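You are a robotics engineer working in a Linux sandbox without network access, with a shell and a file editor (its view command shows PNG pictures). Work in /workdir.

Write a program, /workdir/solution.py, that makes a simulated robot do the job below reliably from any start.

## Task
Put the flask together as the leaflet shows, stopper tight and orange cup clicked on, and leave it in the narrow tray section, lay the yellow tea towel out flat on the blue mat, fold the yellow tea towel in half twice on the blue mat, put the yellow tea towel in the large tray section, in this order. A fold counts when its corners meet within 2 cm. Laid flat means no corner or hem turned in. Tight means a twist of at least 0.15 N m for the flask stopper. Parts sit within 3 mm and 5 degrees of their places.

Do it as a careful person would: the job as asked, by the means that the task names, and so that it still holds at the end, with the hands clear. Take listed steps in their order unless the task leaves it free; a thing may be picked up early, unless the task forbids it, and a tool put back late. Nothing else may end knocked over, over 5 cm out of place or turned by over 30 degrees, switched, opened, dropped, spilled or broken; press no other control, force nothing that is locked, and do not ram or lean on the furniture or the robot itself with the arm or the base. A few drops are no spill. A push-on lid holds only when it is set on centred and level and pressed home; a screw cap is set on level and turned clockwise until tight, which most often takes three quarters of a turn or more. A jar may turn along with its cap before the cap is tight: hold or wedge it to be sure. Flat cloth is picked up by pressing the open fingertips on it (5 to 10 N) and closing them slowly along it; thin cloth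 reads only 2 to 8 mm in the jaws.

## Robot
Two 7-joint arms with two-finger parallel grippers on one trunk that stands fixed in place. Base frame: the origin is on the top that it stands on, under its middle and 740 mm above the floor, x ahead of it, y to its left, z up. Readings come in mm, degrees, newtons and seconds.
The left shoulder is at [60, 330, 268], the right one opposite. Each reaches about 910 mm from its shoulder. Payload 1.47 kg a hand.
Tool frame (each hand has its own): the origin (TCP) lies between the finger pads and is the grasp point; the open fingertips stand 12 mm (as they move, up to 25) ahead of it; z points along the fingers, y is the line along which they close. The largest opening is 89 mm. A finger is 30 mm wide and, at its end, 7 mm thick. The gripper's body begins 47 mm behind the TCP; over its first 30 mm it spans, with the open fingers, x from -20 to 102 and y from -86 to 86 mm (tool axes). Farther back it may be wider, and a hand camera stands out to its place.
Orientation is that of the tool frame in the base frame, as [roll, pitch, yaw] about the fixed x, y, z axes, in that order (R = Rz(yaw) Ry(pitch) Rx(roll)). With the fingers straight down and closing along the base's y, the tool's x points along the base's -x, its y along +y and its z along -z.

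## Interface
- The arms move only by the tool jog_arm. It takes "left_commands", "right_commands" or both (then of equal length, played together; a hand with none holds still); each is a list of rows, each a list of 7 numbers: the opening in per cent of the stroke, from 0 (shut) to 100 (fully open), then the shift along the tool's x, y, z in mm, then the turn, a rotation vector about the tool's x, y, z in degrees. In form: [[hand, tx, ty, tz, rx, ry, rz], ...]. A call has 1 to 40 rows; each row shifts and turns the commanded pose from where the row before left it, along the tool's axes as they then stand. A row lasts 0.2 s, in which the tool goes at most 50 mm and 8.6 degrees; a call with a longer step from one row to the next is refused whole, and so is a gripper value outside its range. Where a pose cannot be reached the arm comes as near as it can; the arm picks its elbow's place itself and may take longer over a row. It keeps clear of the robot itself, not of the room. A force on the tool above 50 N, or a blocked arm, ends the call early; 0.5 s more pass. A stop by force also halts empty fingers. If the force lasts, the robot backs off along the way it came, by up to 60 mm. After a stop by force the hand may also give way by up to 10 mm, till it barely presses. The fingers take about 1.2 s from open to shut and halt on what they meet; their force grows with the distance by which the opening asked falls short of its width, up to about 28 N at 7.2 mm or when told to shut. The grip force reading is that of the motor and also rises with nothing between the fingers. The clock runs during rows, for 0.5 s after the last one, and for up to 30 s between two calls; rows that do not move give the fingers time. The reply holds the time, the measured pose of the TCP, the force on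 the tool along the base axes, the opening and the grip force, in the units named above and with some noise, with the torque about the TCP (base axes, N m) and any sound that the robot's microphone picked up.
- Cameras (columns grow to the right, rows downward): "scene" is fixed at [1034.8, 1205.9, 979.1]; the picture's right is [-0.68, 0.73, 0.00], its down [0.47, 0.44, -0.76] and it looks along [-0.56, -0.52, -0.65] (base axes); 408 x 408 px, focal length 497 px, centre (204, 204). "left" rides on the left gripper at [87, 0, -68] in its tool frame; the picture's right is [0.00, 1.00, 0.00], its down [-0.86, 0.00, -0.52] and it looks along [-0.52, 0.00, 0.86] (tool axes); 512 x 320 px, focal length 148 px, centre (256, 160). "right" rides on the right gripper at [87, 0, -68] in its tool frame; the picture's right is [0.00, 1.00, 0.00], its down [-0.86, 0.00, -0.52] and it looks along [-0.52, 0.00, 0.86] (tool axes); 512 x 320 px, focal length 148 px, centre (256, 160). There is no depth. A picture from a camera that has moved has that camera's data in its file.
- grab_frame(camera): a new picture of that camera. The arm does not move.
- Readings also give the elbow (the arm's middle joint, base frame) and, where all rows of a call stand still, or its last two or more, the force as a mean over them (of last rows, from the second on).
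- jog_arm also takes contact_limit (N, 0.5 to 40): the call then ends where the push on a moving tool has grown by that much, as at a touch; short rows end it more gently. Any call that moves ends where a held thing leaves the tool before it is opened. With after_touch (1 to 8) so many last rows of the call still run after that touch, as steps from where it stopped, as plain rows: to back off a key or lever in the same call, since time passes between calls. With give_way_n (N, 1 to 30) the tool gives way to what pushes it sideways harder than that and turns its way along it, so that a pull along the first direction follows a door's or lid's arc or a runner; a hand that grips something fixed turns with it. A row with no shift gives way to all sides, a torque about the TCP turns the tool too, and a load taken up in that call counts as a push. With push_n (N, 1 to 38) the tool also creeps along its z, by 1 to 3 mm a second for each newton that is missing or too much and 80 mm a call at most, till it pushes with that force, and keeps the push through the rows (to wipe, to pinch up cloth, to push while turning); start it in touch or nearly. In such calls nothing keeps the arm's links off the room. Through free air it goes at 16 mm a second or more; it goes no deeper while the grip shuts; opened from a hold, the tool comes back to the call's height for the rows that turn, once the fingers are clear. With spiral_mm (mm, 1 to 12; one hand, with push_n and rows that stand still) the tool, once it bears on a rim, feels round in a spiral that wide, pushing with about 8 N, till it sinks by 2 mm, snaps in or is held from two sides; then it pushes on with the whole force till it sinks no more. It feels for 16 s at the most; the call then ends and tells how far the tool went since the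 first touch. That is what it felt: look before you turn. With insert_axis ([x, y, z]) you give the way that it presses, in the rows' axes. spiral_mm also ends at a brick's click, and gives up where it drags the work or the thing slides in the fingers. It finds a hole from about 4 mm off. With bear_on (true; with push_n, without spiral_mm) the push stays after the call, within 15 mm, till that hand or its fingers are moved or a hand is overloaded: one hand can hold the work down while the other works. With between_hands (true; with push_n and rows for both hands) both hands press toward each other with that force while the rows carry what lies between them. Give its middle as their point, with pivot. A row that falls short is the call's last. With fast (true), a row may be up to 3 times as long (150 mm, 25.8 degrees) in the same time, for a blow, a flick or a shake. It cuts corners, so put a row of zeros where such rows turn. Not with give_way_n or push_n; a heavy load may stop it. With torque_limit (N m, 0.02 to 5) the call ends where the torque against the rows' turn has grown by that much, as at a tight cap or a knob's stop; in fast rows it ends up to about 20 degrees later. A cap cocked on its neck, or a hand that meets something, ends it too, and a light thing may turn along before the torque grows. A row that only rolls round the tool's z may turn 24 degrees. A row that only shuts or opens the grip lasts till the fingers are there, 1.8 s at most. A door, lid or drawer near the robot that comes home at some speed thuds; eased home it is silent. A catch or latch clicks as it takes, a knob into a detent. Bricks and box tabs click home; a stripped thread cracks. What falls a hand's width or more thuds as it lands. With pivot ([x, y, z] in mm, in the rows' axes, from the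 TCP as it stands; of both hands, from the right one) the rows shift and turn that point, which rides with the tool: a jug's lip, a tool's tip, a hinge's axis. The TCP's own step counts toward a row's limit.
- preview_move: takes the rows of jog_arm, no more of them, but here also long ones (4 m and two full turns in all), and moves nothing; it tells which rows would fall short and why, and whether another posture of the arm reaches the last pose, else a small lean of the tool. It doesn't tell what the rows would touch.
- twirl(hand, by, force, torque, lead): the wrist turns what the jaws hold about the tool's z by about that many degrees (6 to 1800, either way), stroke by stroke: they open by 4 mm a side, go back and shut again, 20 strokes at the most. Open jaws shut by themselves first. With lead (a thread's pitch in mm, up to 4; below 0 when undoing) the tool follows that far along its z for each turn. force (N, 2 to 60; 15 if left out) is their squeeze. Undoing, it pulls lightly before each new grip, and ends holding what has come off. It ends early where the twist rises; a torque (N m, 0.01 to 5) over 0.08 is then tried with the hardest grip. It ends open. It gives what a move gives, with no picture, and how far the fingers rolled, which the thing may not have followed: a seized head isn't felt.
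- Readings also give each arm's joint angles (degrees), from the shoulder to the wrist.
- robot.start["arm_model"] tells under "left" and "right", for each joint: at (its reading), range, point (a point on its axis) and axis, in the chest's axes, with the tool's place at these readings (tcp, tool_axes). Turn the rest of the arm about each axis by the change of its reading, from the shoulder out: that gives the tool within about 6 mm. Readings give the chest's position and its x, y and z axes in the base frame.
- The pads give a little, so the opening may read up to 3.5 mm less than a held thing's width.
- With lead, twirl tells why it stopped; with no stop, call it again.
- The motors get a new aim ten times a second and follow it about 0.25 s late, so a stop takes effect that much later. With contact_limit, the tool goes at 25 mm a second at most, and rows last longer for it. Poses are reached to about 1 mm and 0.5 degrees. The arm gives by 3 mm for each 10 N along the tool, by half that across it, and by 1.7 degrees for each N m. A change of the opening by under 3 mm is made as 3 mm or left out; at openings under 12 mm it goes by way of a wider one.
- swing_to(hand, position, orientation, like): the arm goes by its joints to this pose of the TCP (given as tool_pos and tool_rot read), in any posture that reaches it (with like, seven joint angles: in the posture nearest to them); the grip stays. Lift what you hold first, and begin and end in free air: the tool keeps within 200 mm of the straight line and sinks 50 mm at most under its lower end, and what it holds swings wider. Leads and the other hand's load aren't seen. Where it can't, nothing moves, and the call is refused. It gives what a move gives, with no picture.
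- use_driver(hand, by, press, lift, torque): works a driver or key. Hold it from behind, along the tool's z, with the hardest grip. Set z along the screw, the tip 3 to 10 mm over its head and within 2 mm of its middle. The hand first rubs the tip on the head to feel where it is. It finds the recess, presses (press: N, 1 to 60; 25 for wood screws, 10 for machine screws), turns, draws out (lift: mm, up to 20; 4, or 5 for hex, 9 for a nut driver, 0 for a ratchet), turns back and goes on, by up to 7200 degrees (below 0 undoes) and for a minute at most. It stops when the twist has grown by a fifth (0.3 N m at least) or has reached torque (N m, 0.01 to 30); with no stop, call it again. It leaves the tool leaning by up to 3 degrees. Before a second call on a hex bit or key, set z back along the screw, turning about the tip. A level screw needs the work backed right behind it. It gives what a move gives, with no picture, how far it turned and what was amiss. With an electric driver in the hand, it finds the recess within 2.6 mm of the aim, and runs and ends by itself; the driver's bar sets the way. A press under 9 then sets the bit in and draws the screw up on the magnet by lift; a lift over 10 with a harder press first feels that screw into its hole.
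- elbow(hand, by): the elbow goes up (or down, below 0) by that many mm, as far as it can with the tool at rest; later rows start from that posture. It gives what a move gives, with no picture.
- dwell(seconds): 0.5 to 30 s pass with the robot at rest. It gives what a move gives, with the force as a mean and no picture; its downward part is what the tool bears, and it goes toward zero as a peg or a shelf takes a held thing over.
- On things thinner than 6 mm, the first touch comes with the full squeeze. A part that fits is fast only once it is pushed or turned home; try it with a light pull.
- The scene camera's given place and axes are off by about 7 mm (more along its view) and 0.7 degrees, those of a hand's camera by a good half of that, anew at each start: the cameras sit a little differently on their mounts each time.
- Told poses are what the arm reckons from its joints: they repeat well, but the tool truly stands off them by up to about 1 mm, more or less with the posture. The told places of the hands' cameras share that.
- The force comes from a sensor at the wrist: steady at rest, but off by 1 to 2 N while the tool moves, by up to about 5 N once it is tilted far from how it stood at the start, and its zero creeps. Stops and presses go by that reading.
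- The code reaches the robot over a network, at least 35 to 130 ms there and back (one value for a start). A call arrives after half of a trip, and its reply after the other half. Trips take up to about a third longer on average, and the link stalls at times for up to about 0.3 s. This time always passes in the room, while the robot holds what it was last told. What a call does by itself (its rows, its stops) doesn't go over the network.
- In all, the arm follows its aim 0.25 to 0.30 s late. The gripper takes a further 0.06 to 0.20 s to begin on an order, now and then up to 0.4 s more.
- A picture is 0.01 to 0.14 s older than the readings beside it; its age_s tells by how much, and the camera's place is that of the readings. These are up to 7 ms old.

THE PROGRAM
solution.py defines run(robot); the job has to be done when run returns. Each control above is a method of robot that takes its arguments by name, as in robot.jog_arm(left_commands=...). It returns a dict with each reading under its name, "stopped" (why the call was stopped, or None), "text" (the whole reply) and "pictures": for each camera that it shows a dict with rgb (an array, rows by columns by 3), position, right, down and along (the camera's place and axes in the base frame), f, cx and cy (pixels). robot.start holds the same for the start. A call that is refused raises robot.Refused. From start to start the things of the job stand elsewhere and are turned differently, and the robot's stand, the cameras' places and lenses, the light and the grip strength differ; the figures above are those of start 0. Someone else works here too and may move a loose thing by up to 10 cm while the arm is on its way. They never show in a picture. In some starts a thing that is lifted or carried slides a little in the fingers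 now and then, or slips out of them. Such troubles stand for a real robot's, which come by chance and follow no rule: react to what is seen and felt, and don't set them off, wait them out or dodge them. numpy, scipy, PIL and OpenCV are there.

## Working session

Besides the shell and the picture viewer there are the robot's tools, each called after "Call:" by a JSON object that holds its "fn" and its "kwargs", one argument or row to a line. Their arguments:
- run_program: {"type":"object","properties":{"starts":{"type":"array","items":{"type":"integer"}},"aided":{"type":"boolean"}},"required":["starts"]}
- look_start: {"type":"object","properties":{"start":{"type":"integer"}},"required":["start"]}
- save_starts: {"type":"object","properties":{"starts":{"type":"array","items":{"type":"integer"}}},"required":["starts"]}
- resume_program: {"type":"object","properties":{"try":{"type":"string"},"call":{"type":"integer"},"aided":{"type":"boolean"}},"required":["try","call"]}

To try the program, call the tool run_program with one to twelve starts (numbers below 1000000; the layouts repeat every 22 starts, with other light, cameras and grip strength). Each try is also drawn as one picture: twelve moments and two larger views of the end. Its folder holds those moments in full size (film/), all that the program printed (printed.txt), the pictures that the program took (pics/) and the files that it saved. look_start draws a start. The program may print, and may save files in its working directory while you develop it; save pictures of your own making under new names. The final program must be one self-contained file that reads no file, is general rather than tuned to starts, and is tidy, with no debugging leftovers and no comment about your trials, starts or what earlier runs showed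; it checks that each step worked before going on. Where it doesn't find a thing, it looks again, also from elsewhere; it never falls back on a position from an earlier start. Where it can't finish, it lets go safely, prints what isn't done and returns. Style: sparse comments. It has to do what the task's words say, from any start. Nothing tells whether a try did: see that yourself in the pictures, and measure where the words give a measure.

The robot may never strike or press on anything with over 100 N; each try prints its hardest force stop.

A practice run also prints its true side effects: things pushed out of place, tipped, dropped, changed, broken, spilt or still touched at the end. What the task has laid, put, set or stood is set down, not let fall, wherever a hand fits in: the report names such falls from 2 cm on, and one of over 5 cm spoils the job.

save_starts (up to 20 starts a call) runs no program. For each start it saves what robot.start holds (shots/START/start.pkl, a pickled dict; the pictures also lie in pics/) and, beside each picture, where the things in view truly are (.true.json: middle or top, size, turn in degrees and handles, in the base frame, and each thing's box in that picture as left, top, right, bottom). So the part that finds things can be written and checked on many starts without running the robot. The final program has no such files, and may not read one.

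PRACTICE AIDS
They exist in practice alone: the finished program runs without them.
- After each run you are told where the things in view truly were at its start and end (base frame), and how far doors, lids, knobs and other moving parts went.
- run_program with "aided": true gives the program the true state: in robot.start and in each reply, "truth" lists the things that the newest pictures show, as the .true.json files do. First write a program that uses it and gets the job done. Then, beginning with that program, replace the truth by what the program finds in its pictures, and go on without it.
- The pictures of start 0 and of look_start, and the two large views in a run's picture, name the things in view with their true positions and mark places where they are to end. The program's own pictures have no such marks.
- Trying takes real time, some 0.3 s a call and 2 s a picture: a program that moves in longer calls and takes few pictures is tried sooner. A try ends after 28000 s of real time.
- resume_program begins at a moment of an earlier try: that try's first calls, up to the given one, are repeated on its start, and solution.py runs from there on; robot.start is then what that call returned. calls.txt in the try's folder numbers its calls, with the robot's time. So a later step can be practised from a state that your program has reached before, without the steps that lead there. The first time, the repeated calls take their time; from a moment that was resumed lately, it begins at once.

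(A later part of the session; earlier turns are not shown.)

View /workdir/viz/m.png

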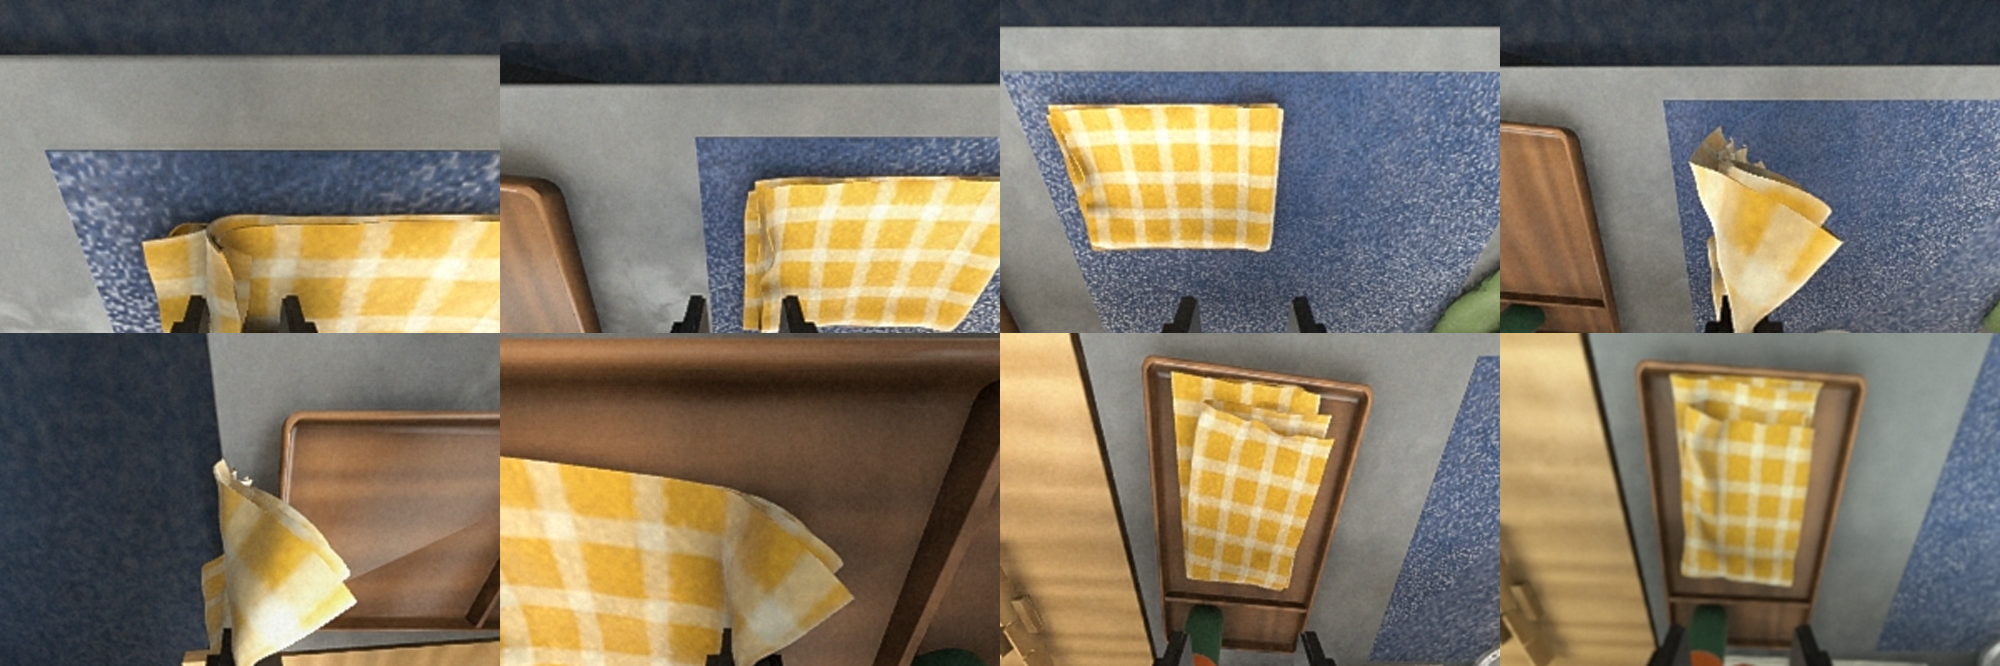

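```bash
cd /workdir && ls && wc -l src/*
```

```text
crops.py
dev.py
ev.py
g.sh
last.sh
mk.sh
mock.py
mont.py
old
pics
runs
shots
show.py
solution.py
sp.sh
src
start0
t_cal.py
t_cam.py
t_clear.py
t_col.py
t_gap.py
t_k.py
t_k2.py
t_k3.py
t_k4.py
t_leaf.py
t_m.py
t_mask.py
t_ov.py
t_parts.py
t_ring.py
t_sh.py
t_tray.py
t_tray2.py
viz
   62 src/a_head.py
  231 src/b_motion.py
  206 src/c_view.py
  139 src/d_things.py
   74 src/e_cloth.py
   59 src/f_bench.py
  249 src/g_flask.py
  400 src/h_towel.py
   13 src/r_main.py
   16 src/x1.py
   31 src/x2.py
   29 src/x3.py
   83 src/z_dev.py
 1592 total
```

```bash
cd /workdir && cat src/h_towel.py
```

```text
# ---------------------------------------------------------------- the towel

TOWEL = np.array([292.0, 434.0])
FRINGE = 3.0        # silhouettes come out this much too large on each side
SIDE = {LEFT: 1, RIGHT: -1}
TWISTS = range(-90, 91, 15)
ROUNDS = 4
STRIP, PACKET = TOWEL / (2, 1), TOWEL / 2
CORNERS = list(product((-1, 1), repeat=2))


class Grasp(NamedTuple):
    pose: tuple
    opening: float
    sweep: np.ndarray = np.zeros(3)     # how far the hand goes while it shuts


class TowelWork:
    """Spreads, folds and stows the towel."""

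    def __init__(self, bench):
        self.bench, self.arms, self.mat = bench, bench.arms, bench.mat
        self.middle = self.mat.centre[1] + 8
        self.far = self.mat.corner((1, 0))[0]

    def see(self, pos, z=3, box=None):
        """The towel's silhouette from a place, or failing that from higher up."""
        for higher in (0, 80, 160):
            self.arms.travel(LEFT, np.add(pos, (0, 0, higher), dtype=float), down(0), over=130)
            try:
                shape = Shape(self.bench.look(LEFT), self.mat, z, box)
                tw()
                log('box', shape.box.centre.round(), shape.box.size.round(), round(shape.box.yaw), round(shape.area / TOWEL.prod(), 3), [round(shape.gap(s)) for s in product((-1, 1), repeat=2)])
                return shape
            except Trouble:
                continue
        raise Trouble('the towel is not in sight')

    def overview(self):
        return self.see((345, self.middle, 330))

    def holds(self, *hands):
        return all(0.5 < self.arms.width(h) < 28 for h in hands)

    def pinch(self, grasps, force=7, rows=3):
        """Press the open fingertips on the cloth and shut them along it."""
        arms = self.arms
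        for hand, grasp in grasps.items():
            arms.grip[hand] = arms.percent(grasp.opening)
        arms.move({h: [(g.pose[0] + UP * 20, g.pose[1])] for h, g in grasps.items()}, hold=3)
        arms.move({h: [g.pose] for h, g in grasps.items()}, step=5, contact_limit=4)
        arms.jog({h: arms.still(h, 5) for h in grasps}, push_n=force)
        shutting = {}
        for hand, grasp in grasps.items():
            x, y, _ = grasp.pose[1].T @ grasp.sweep / rows
            shutting[hand] = [[g, x, y, 0, 0, 0, 0] for g in np.linspace(arms.grip[hand], 7, rows + 1)[1:]] + [[0] * 7]
            arms.grip[hand] = 0.0
        arms.jog(shutting, push_n=force)
        arms.shift(grasps, UP * 25, step=15, hold=2)
        log('pinch', [(h, arms.tips(h).round(), arms.width(h), near_corner(arms.tips(h)[:2])) for h in grasps])

    def take(self, spots):
        """Pinch up the top layer; spots gives each hand a (point, way to go deeper in, yaw)."""
        for extra in (0, 8, 16):
            try:
                grasps = {h: Grasp(self.arms.reach(h, at(xy + extra * inward, 6), yaw, TWISTS), 44 + extra)
                          for h, (xy, inward, yaw) in spots.items() if not (extra and self.holds(h))}
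            except Trouble:
                break
            for hand, grasp in grasps.items():
                self.arms.travel(hand, grasp.pose[0] + UP * 70, grasp.pose[1], over=130)
            self.pinch(grasps)
            if self.holds(*spots):
                return True
        self.put_down()
        return False

    def take_corners(self, shape, corners):
        """Take one corner, or two with the fingers closing across the line between them."""
        spots = {}
        for hand, corner in corners.items():
            inward = shape.inward(corner)
            line = heading(corners[LEFT] - corners[RIGHT]) if len(corners) > 1 else inward
            outward = self.arms.outward(hand, corner)
            yaw = line if len(corners) > 1 else outward + wrap(line - outward, 180)
            spots[hand] = corner + 28 * direction(inward), direction(inward), yaw
        return self.take(spots)

    def release(self, hands, away=(0, 0), opening=40):
        self.arms.set_grip(dict.fromkeys(hands, opening))
        self.arms.shift(hands, at(away, 12), UP * 85, step=30)
        if RIGHT in hands:
            self.bench.park()

    def put_down(self):
        """Lower the shut hands and let go."""
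        arms = self.arms
        shut = [h for h in BOTH if arms.grip[h] == 0]
        if shut:
            arms.move({h: [(at(np.minimum(arms.pos(h)[:2], (self.far, np.inf)), 60), None)] for h in shut}, 10,
                      contact_limit=6)
            self.release(shut)

    def lead(self, marks, span, middle=None, step=30, **options):
        """Lead both hands, a span apart across the table, through marks of (x, height)."""
        middle = self.middle if middle is None else middle
        self.arms.move({h: [self.arms.reach(h, (x, middle + side * span / 2, z), 90) for x, z in marks]
                        for h, side in SIDE.items()}, step, **options)
        for hand in BOTH:
            self.arms.tidy(hand)

    def span(self):
        return dist(self.arms.tips(LEFT)[:2], self.arms.tips(RIGHT)[:2])

    def stretch(self, x, most, middle=None):
        """Lift both held corners and draw them apart until the cloth is taut; gives the span."""
        arms = self.arms
        span = min(self.span(), most) - 15
        arms.shift(BOTH, UP * 70)
        self.lead([(x, 300)], span, middle, hold=1)
        arms.move({h: [(arms.aim[h][0] + (0, side * (most - span) / 2, 0), None)] for h, side in SIDE.items()},
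                  step=3.5, contact_limit=2)
        log('span', span, self.span(), arms.state['stopped'] is not None, arms.width(LEFT), arms.width(RIGHT))
        return self.span() - 4

    def shake(self, hands, stroke=70):
        """Swing the hanging towel so that clinging flaps fall open."""
        arms = self.arms
        rows = {h: [[0, 0, s * stroke * np.sign(arms.rot(h)[0, 1]), 0, 0, 0, 0]
                    for s in (0.5, 0, -1, 0, 1, 0, -1, 0, 1, 0, -0.5, 0, 0, 0, 0)] for h in hands}
        arms.jog(rows, {h: arms.aim[h] for h in hands}, fast=True)
        log('note shake', [arms.width(h) for h in hands])

    def lay(self, way, shake=False):
        """Hang the towel from its held hem and lay it down, going away from the robot (1) or toward it (-1)."""
        span = self.stretch(self.far - 67 - 90 * (way > 0), 415)
        if shake:
            self.shake(BOTH)
        VAR['lay'] = (VAR['lay'] + (way < 0)) % 3
        last = 14 if VAR['lay'] == 0 else 30
        log('VARIANT lay', VAR['lay'])
        if way > 0:
            marks = [(-320, 300), (-316, 245), (-200, 170), (-70, 70), (-20, 25), (2, 14)]
        else:
            marks = [(73, 300), (73, 200), (-17, 130), (-167, 50), (-247, max(last, 20)), (-284, last)]
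        self.lead([(self.far + marks[0][0], marks[0][1])], span, hold=3)
        self.lead([(self.far + x, z) for x, z in marks[1:]], span, step=25)
        if way < 0 and VAR['lay'] != 1:
            arms = self.arms
            arms.set_grip(dict.fromkeys(BOTH, 40))
            for x, y in ([(-284, 0)] if VAR['lay'] == 0 else [(-262, -6)]) + [(-335, 22)]:
                poses = {h: arms.reach(h, (self.far + x, self.middle + side * (span / 2 + y), 8), 90) for h, side in SIDE.items()}
                arms.move({h: [(p + UP * 15 * abs(r[2, 0]), r)] for h, (p, r) in poses.items()}, 10)
        self.release(BOTH, (10 * way, 0))

    def string_out(self):
        """Hang the towel from the left hand and draw it out across the mat; gives the way it went."""
        arms = self.arms
        start, end = np.array([self.far, self.middle - 280]), np.array([self.far - 245, self.middle + 215])
        yaw = heading(start - end)
        arms.shift([LEFT], UP * 80)
        arms.swing(LEFT, *arms.reach(LEFT, (self.far - 65, np.clip(arms.pos(LEFT)[1], 200, 450), 555), yaw))
        self.shake([LEFT])
        marks = [(0, 545), (0.1, 480), (0.3, 385), (0.7, 145), (0.8, 90), (0.9, 40), (1, 16)]
        arms.move({LEFT: [arms.reach(LEFT, at(start + (end - start) * s, z), yaw) for s, z in marks]}, 35)
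        self.release([LEFT])
        return unit(end - start)

    def take_diagonal(self, shape):
        """The end that trails behind a dragged cloth is a corner, and opposite a dragged corner."""
        spot = shape.farthest(shape.centre)
        for attempt in range(6):
            if not self.take_corners(shape, {LEFT: spot}):
                shape = self.overview()
                spot = shape.farthest(spot)
                continue
            way = self.string_out()
            shape = self.overview()
            head = shape.extreme(way)
            tail = shape.farthest(head)
            log('length', dist(head, tail), near_corner(head), near_corner(tail))
            if dist(head, tail) > 465 and tail[0] < self.far + 25:
                return self.take_corners(shape, {LEFT: head, RIGHT: tail})
            flaps = [c for c in shape.corners() if min(dist(c, head), dist(c, tail)) > 90]
            spot = flaps[0] if flaps and attempt % 2 else tail
        return False

    def take_long_hem(self):
        """Lay down the held diagonal, so that the other corners trail, and take both ends of a long hem."""
        span = self.stretch(self.far, 505, self.middle + 20)
        marks = [(13, 250), (-47, 210), (-187, 65), (-242, 16)]
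        self.lead([(self.far + x, z) for x, z in marks], span, self.middle + 20)
        self.release(BOTH)
        shape = self.overview()
        left, right = shape.extreme((-0.5, 1)), shape.extreme((-0.5, -1))
        flaps = [c for c in shape.corners() if self.far - 140 < c[0] < self.far + 35]
        hems = [(left, c) for c in flaps] + [(c, right) for c in flaps]
        hems = [hem for hem in hems if 370 < dist(*hem) < 465 and hem[1][1] < 290]
        log('flaps', [(c, round(dist(c, left)), round(dist(c, right)), near_corner(c)) for c in flaps])
        if not hems:
            return False
        return self.take_corners(shape, dict(zip(BOTH, min(hems, key=lambda hem: abs(dist(*hem) - TOWEL[1])))))

    def retrieve(self):
        """Bring the towel back to the mat from the tray."""
        tray = self.bench.tray
        shape = self.see(at(tray.world((LARGE_AT, -80)), 300), 15)
        free = (tray.outside(TABLE.xy) > 35) | (large_section(tray).outside(TABLE.xy) < -35)
        free &= ~TABLE.within(tray.world((NARROW_AT, 0)), 140)
        spot = peak(TABLE, ndimage.distance_transform_edt(shape.mask) * free)[0]
        if self.take({LEFT: (spot, np.zeros(2), 0)}):
            self.string_out()

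    def lies_as(self, shape, size, slack, gap):
        """Whether the towel lies on the mat as a rectangle of this size."""
        return (np.abs(shape.box.size - size - 2 * FRINGE).max() < slack and shape.area > 0.95 * size.prod()
                and max(shape.gap(c) for c in CORNERS) < gap and abs(shape.box.yaw) < 10
                and max(self.mat.outside(shape.corner(c)) for c in CORNERS) < 2)

    def iron(self, start, end, z):
        """Pass the shut fingertips just over the cloth, which runs out its waves and curls."""
        arms = self.arms
        yaw = wrap(heading(end - start), 180) + 90
        poses = [arms.reach(LEFT, at(xy, z), yaw - 180 * (yaw > 90 + arms.outward(LEFT, end))) for xy in (start, end)]
        (first, rot), (last, end_rot) = [(pos + UP * 15 * abs(rot[2, 0]), rot) for pos, rot in poses]
        arms.travel(LEFT, first + UP * 45, rot, over=105)
        arms.set_grip({LEFT: 0})
        arms.move({LEFT: [(first, rot), (last, end_rot), (last + UP * 50, end_rot)]}, 14)
        arms.set_grip({LEFT: 44})

    def hems(self, shape):
        """Where the hems meet at each corner and how much cloth is missing there, each seen from above it."""
        near = {side: self.see((145, shape.box.corner((-1, side))[1] - 25 * side, 210), box=shape.box)
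                for side in (-1, 1)}
        views = {c: shape if c[0] > 0 else near[c[1]] for c in CORNERS}
        log('note hems', [(view.square_corner(c).round(), round(view.gap(c))) for c, view in views.items()])
        return {c: (view.square_corner(c), view.gap(c)) for c, view in views.items()}

    def smooth(self, shape):
        """Iron out curled corners; gives the four corners if the towel then lies flat."""
        for attempt in range(2):
            if not self.lies_as(shape, TOWEL, 20, 30):
                return None
            hems = self.hems(shape)
            if max(gap for _, gap in hems.values()) < (10 if attempt else 7):
                return {c: xy for c, (xy, _) in hems.items()}
            if attempt == 0:
                for c, (xy, gap) in hems.items():
                    if gap >= 7:
                        log('note iron', c)
                        self.iron(xy - 50 * np.array(c), xy + 10 * np.array(c), 7.5)
                shape = self.overview()
        return None

    def spread(self):
        """Lay the towel out flat; the hem that trails comes out smooth, so the two long hems take turns."""
        way, in_a_row = 1, 0
        for _ in range(30):
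            shape = self.overview()
            if self.lies_as(shape, TOWEL, 20, 30):
                flat = self.smooth(shape)
                if flat:
                    log('FLAT')
                    return flat
                shape = self.overview()
            nearly = shape.area > 0.7 * TOWEL.prod() and abs(shape.box.yaw) < 25
            if self.bench.tray.outside(shape.outline).min() < 15:
                self.retrieve()
                continue
            if nearly and shape.box.size[1] > (370 if in_a_row < 2 else 430) and in_a_row < 6:
                way, in_a_row = -way, in_a_row + 1
                held = self.take_corners(shape, {h: shape.corner((way, side)) for h, side in SIDE.items()})
            else:
                way, in_a_row = 1, 0
                held = self.take_diagonal(shape) and self.take_long_hem()
            if held:
                log('LAY', way)
                self.lay(way, shake=in_a_row == 0)
        raise Trouble('the towel could not be laid out flat')

    def fold_lengthwise(self, corners):
        """Lift the towel by its middle line, let the halves hang together, and draw it back over the table's edge."""
        log('STAGE fold1')
        ends = {h: (corners[-1, side] + corners[1, side]) / 2 for h, side in SIDE.items()}
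        along, centre = unit(ends[LEFT] - ends[RIGHT]), (ends[LEFT] + ends[RIGHT]) / 2
        if not self.take({h: (ends[h] - 20 * side * along, -side * along, heading(along)) for h, side in SIDE.items()}):
            return None
        span = self.span()
        self.lead([(centre[0], 160)], span, centre[1], step=25, hold=2)
        if not self.holds(*BOTH):
            return None
        self.lead([(self.far + 73, 160)], span + 4, step=25, hold=10)
        self.lead([(self.far + x, z) for x, z in [(73, 90), (-17, 55), (-119, 20), (-162, 8)]], span + 4, step=20)
        self.release(BOTH, (-15, 0), opening=30)
        strip = self.overview()
        return strip if self.lies_as(strip, STRIP, 22, 30) else None

    def take_edge(self, edge, outward, bite, lean):
        """One finger stands on the cloth while the other sweeps all its layers up against it."""
        opening = bite + 14
        rot = down(wrap(heading(outward) + 90, 180), -lean, heading(outward))
        grasp = Grasp(tips_at(at(edge + outward * (opening / 2 - bite), 8), rot), opening,
                      at(-outward * (opening - 6) / 2, 0))
        self.arms.travel(LEFT, grasp.pose[0] + UP * 50, rot, over=110)
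        self.pinch({LEFT: grasp}, 8, rows=6)
        return self.holds(LEFT)

    def draw(self, origin, way, marks, step=25, yaw=None):
        """Lead the left hand, closing along a line, through marks of (distance along it, height)."""
        rot = down(wrap(heading(way) + 90, 180) if yaw is None else yaw)
        self.arms.move({LEFT: [tips_at(at(origin + way * along, z), rot) for along, z in marks]}, step, hold=1)
        return self.holds(LEFT)

    def end_of(self, box, side, z):
        """The two corners at one end of the folded towel, from close by."""
        shape = self.see(at(box.corner((0, side)) - (20, 20 * side), 210), z)
        return [shape.extreme(np.array([s, side]) @ box.axes) - FRINGE * side * box.axes[1] for s in (-1, 1)]

    def fold_across(self, strip):
        """Lay the strip's right end on its left end, open corner on open corner."""
        log('STAGE fold2')
        VAR['fold'] = v = (VAR['fold'] + 1) % 3
        log('VARIANT fold', v)
        (across, along), bite = strip.box.axes, 46
        goal = self.end_of(strip.box, 1, 6)[1]
        near, far = self.end_of(strip.box, -1, 6)
        inset = 45 if v == 2 else 73
        edge = far + unit(near - far) * inset
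        if not self.take_edge(edge, -along, bite, 5):
            return None
        log('note', near, far, goal)
        line = goal - across * inset
        self.draw(line, along, [(-340, 90), (-284, 130)])
        if not self.draw(line, along, [(-230, 170), (-125, 110), (-70, 55)]):
            return None
        if v == 1:
            rot = down(strip.box.yaw, 45, heading(-along))
            self.arms.go(LEFT, *tips_at(at(line + along * (6 - bite), 34), rot), step=20, hold=1)
            self.arms.set_grip({LEFT: 30})
            self.bench.look(LEFT); tw()
            self.arms.move({LEFT: [tips_at(at(line + along * u, z), rot) for u, z in [(20, 34), (35, 90)]]}, 12)
            self.bench.look(LEFT); tw()
            self.iron(line - along * 75, line + along * 25, 20)
        else:
            self.draw(line, along, [(9 - bite, 16)], 20)
            self.arms.set_grip({LEFT: 36})
            self.bench.look(LEFT); tw()
            self.draw(line, along, [(-22, 20), (22, 20), (32, 50), (10, 100)], 12)
        self.bench.look(LEFT); tw()
        side = goal - across * 14
        self.iron(side - along * 75, side + along * 25, 20)
        self.bench.look(LEFT); tw()
        self.iron(side - along * 75, side + along * 25, 16)
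        packet = self.see(at(goal - along * 105 - (90, 0), 240), 10)
        return packet if self.lies_as(packet, PACKET, 26, 25) else None

    def stow(self, packet):
        """Lift the folded towel by its crease and draw it into the large section over the rim, its open end trailing."""
        log('STAGE stow')
        self.bench.check_tray()
        tray, bite = self.bench.tray, 74
        packet = self.see(at(packet.box.corner((0, -1)) + (-20, 35), 210), 10)
        along = packet.box.axes[1]
        edge = packet.box.corner((0, -1)) + along * FRINGE
        if not self.take_edge(edge, -along, bite, 9):
            return False
        if not self.draw(edge, along, [(120, 100), (160, 170), (160, 235)]):
            return False
        self.bench.look(LEFT); tw()
        line, yaw = (tray.centre, tray.axes[0]), tray.yaw - 90
        self.draw(*line, [(200, 235)], 30, yaw)
        self.draw(*line, [(205, 175)], 20, yaw)
        self.bench.look(LEFT); tw()
        self.draw(*line, [(170, 148), (110, 103), (50, 55), (0, 24)], 20, yaw)
        self.bench.look(LEFT); tw()
        VAR['stow'] = (VAR['stow'] + 1) % 2
        log('VARIANT stow', VAR['stow'])
        if VAR['stow']:
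            self.arms.jog({LEFT: [[g, 0, -np.sign(self.arms.rot(LEFT)[0, 1]) * 5, 0, 0, 0, 0] for g in (24, 35, 46, 57)]})
        self.release([LEFT], opening=50)
        packet = self.see(at(tray.world((LARGE_AT, 0)) - (20, 0), 260), 18)
        log('note outside', large_section(tray).outside(packet.outline).max())
        return (large_section(tray).outside(packet.outline).max() < 12
                and np.abs(packet.box.size - PACKET[::-1] - 2 * FRINGE).max() < 28)

    def run(self):
        for _ in range(ROUNDS):
            try:
                log('STAGE spread')
                strip = self.fold_lengthwise(self.spread())
                packet = strip and self.fold_across(strip)
                if packet and self.stow(packet):
                    return
            except self.arms.robot.Refused as why:
                log('note refused', why)
            finally:
                self.put_down()
        raise Trouble('the towel is not folded and in the tray')
```

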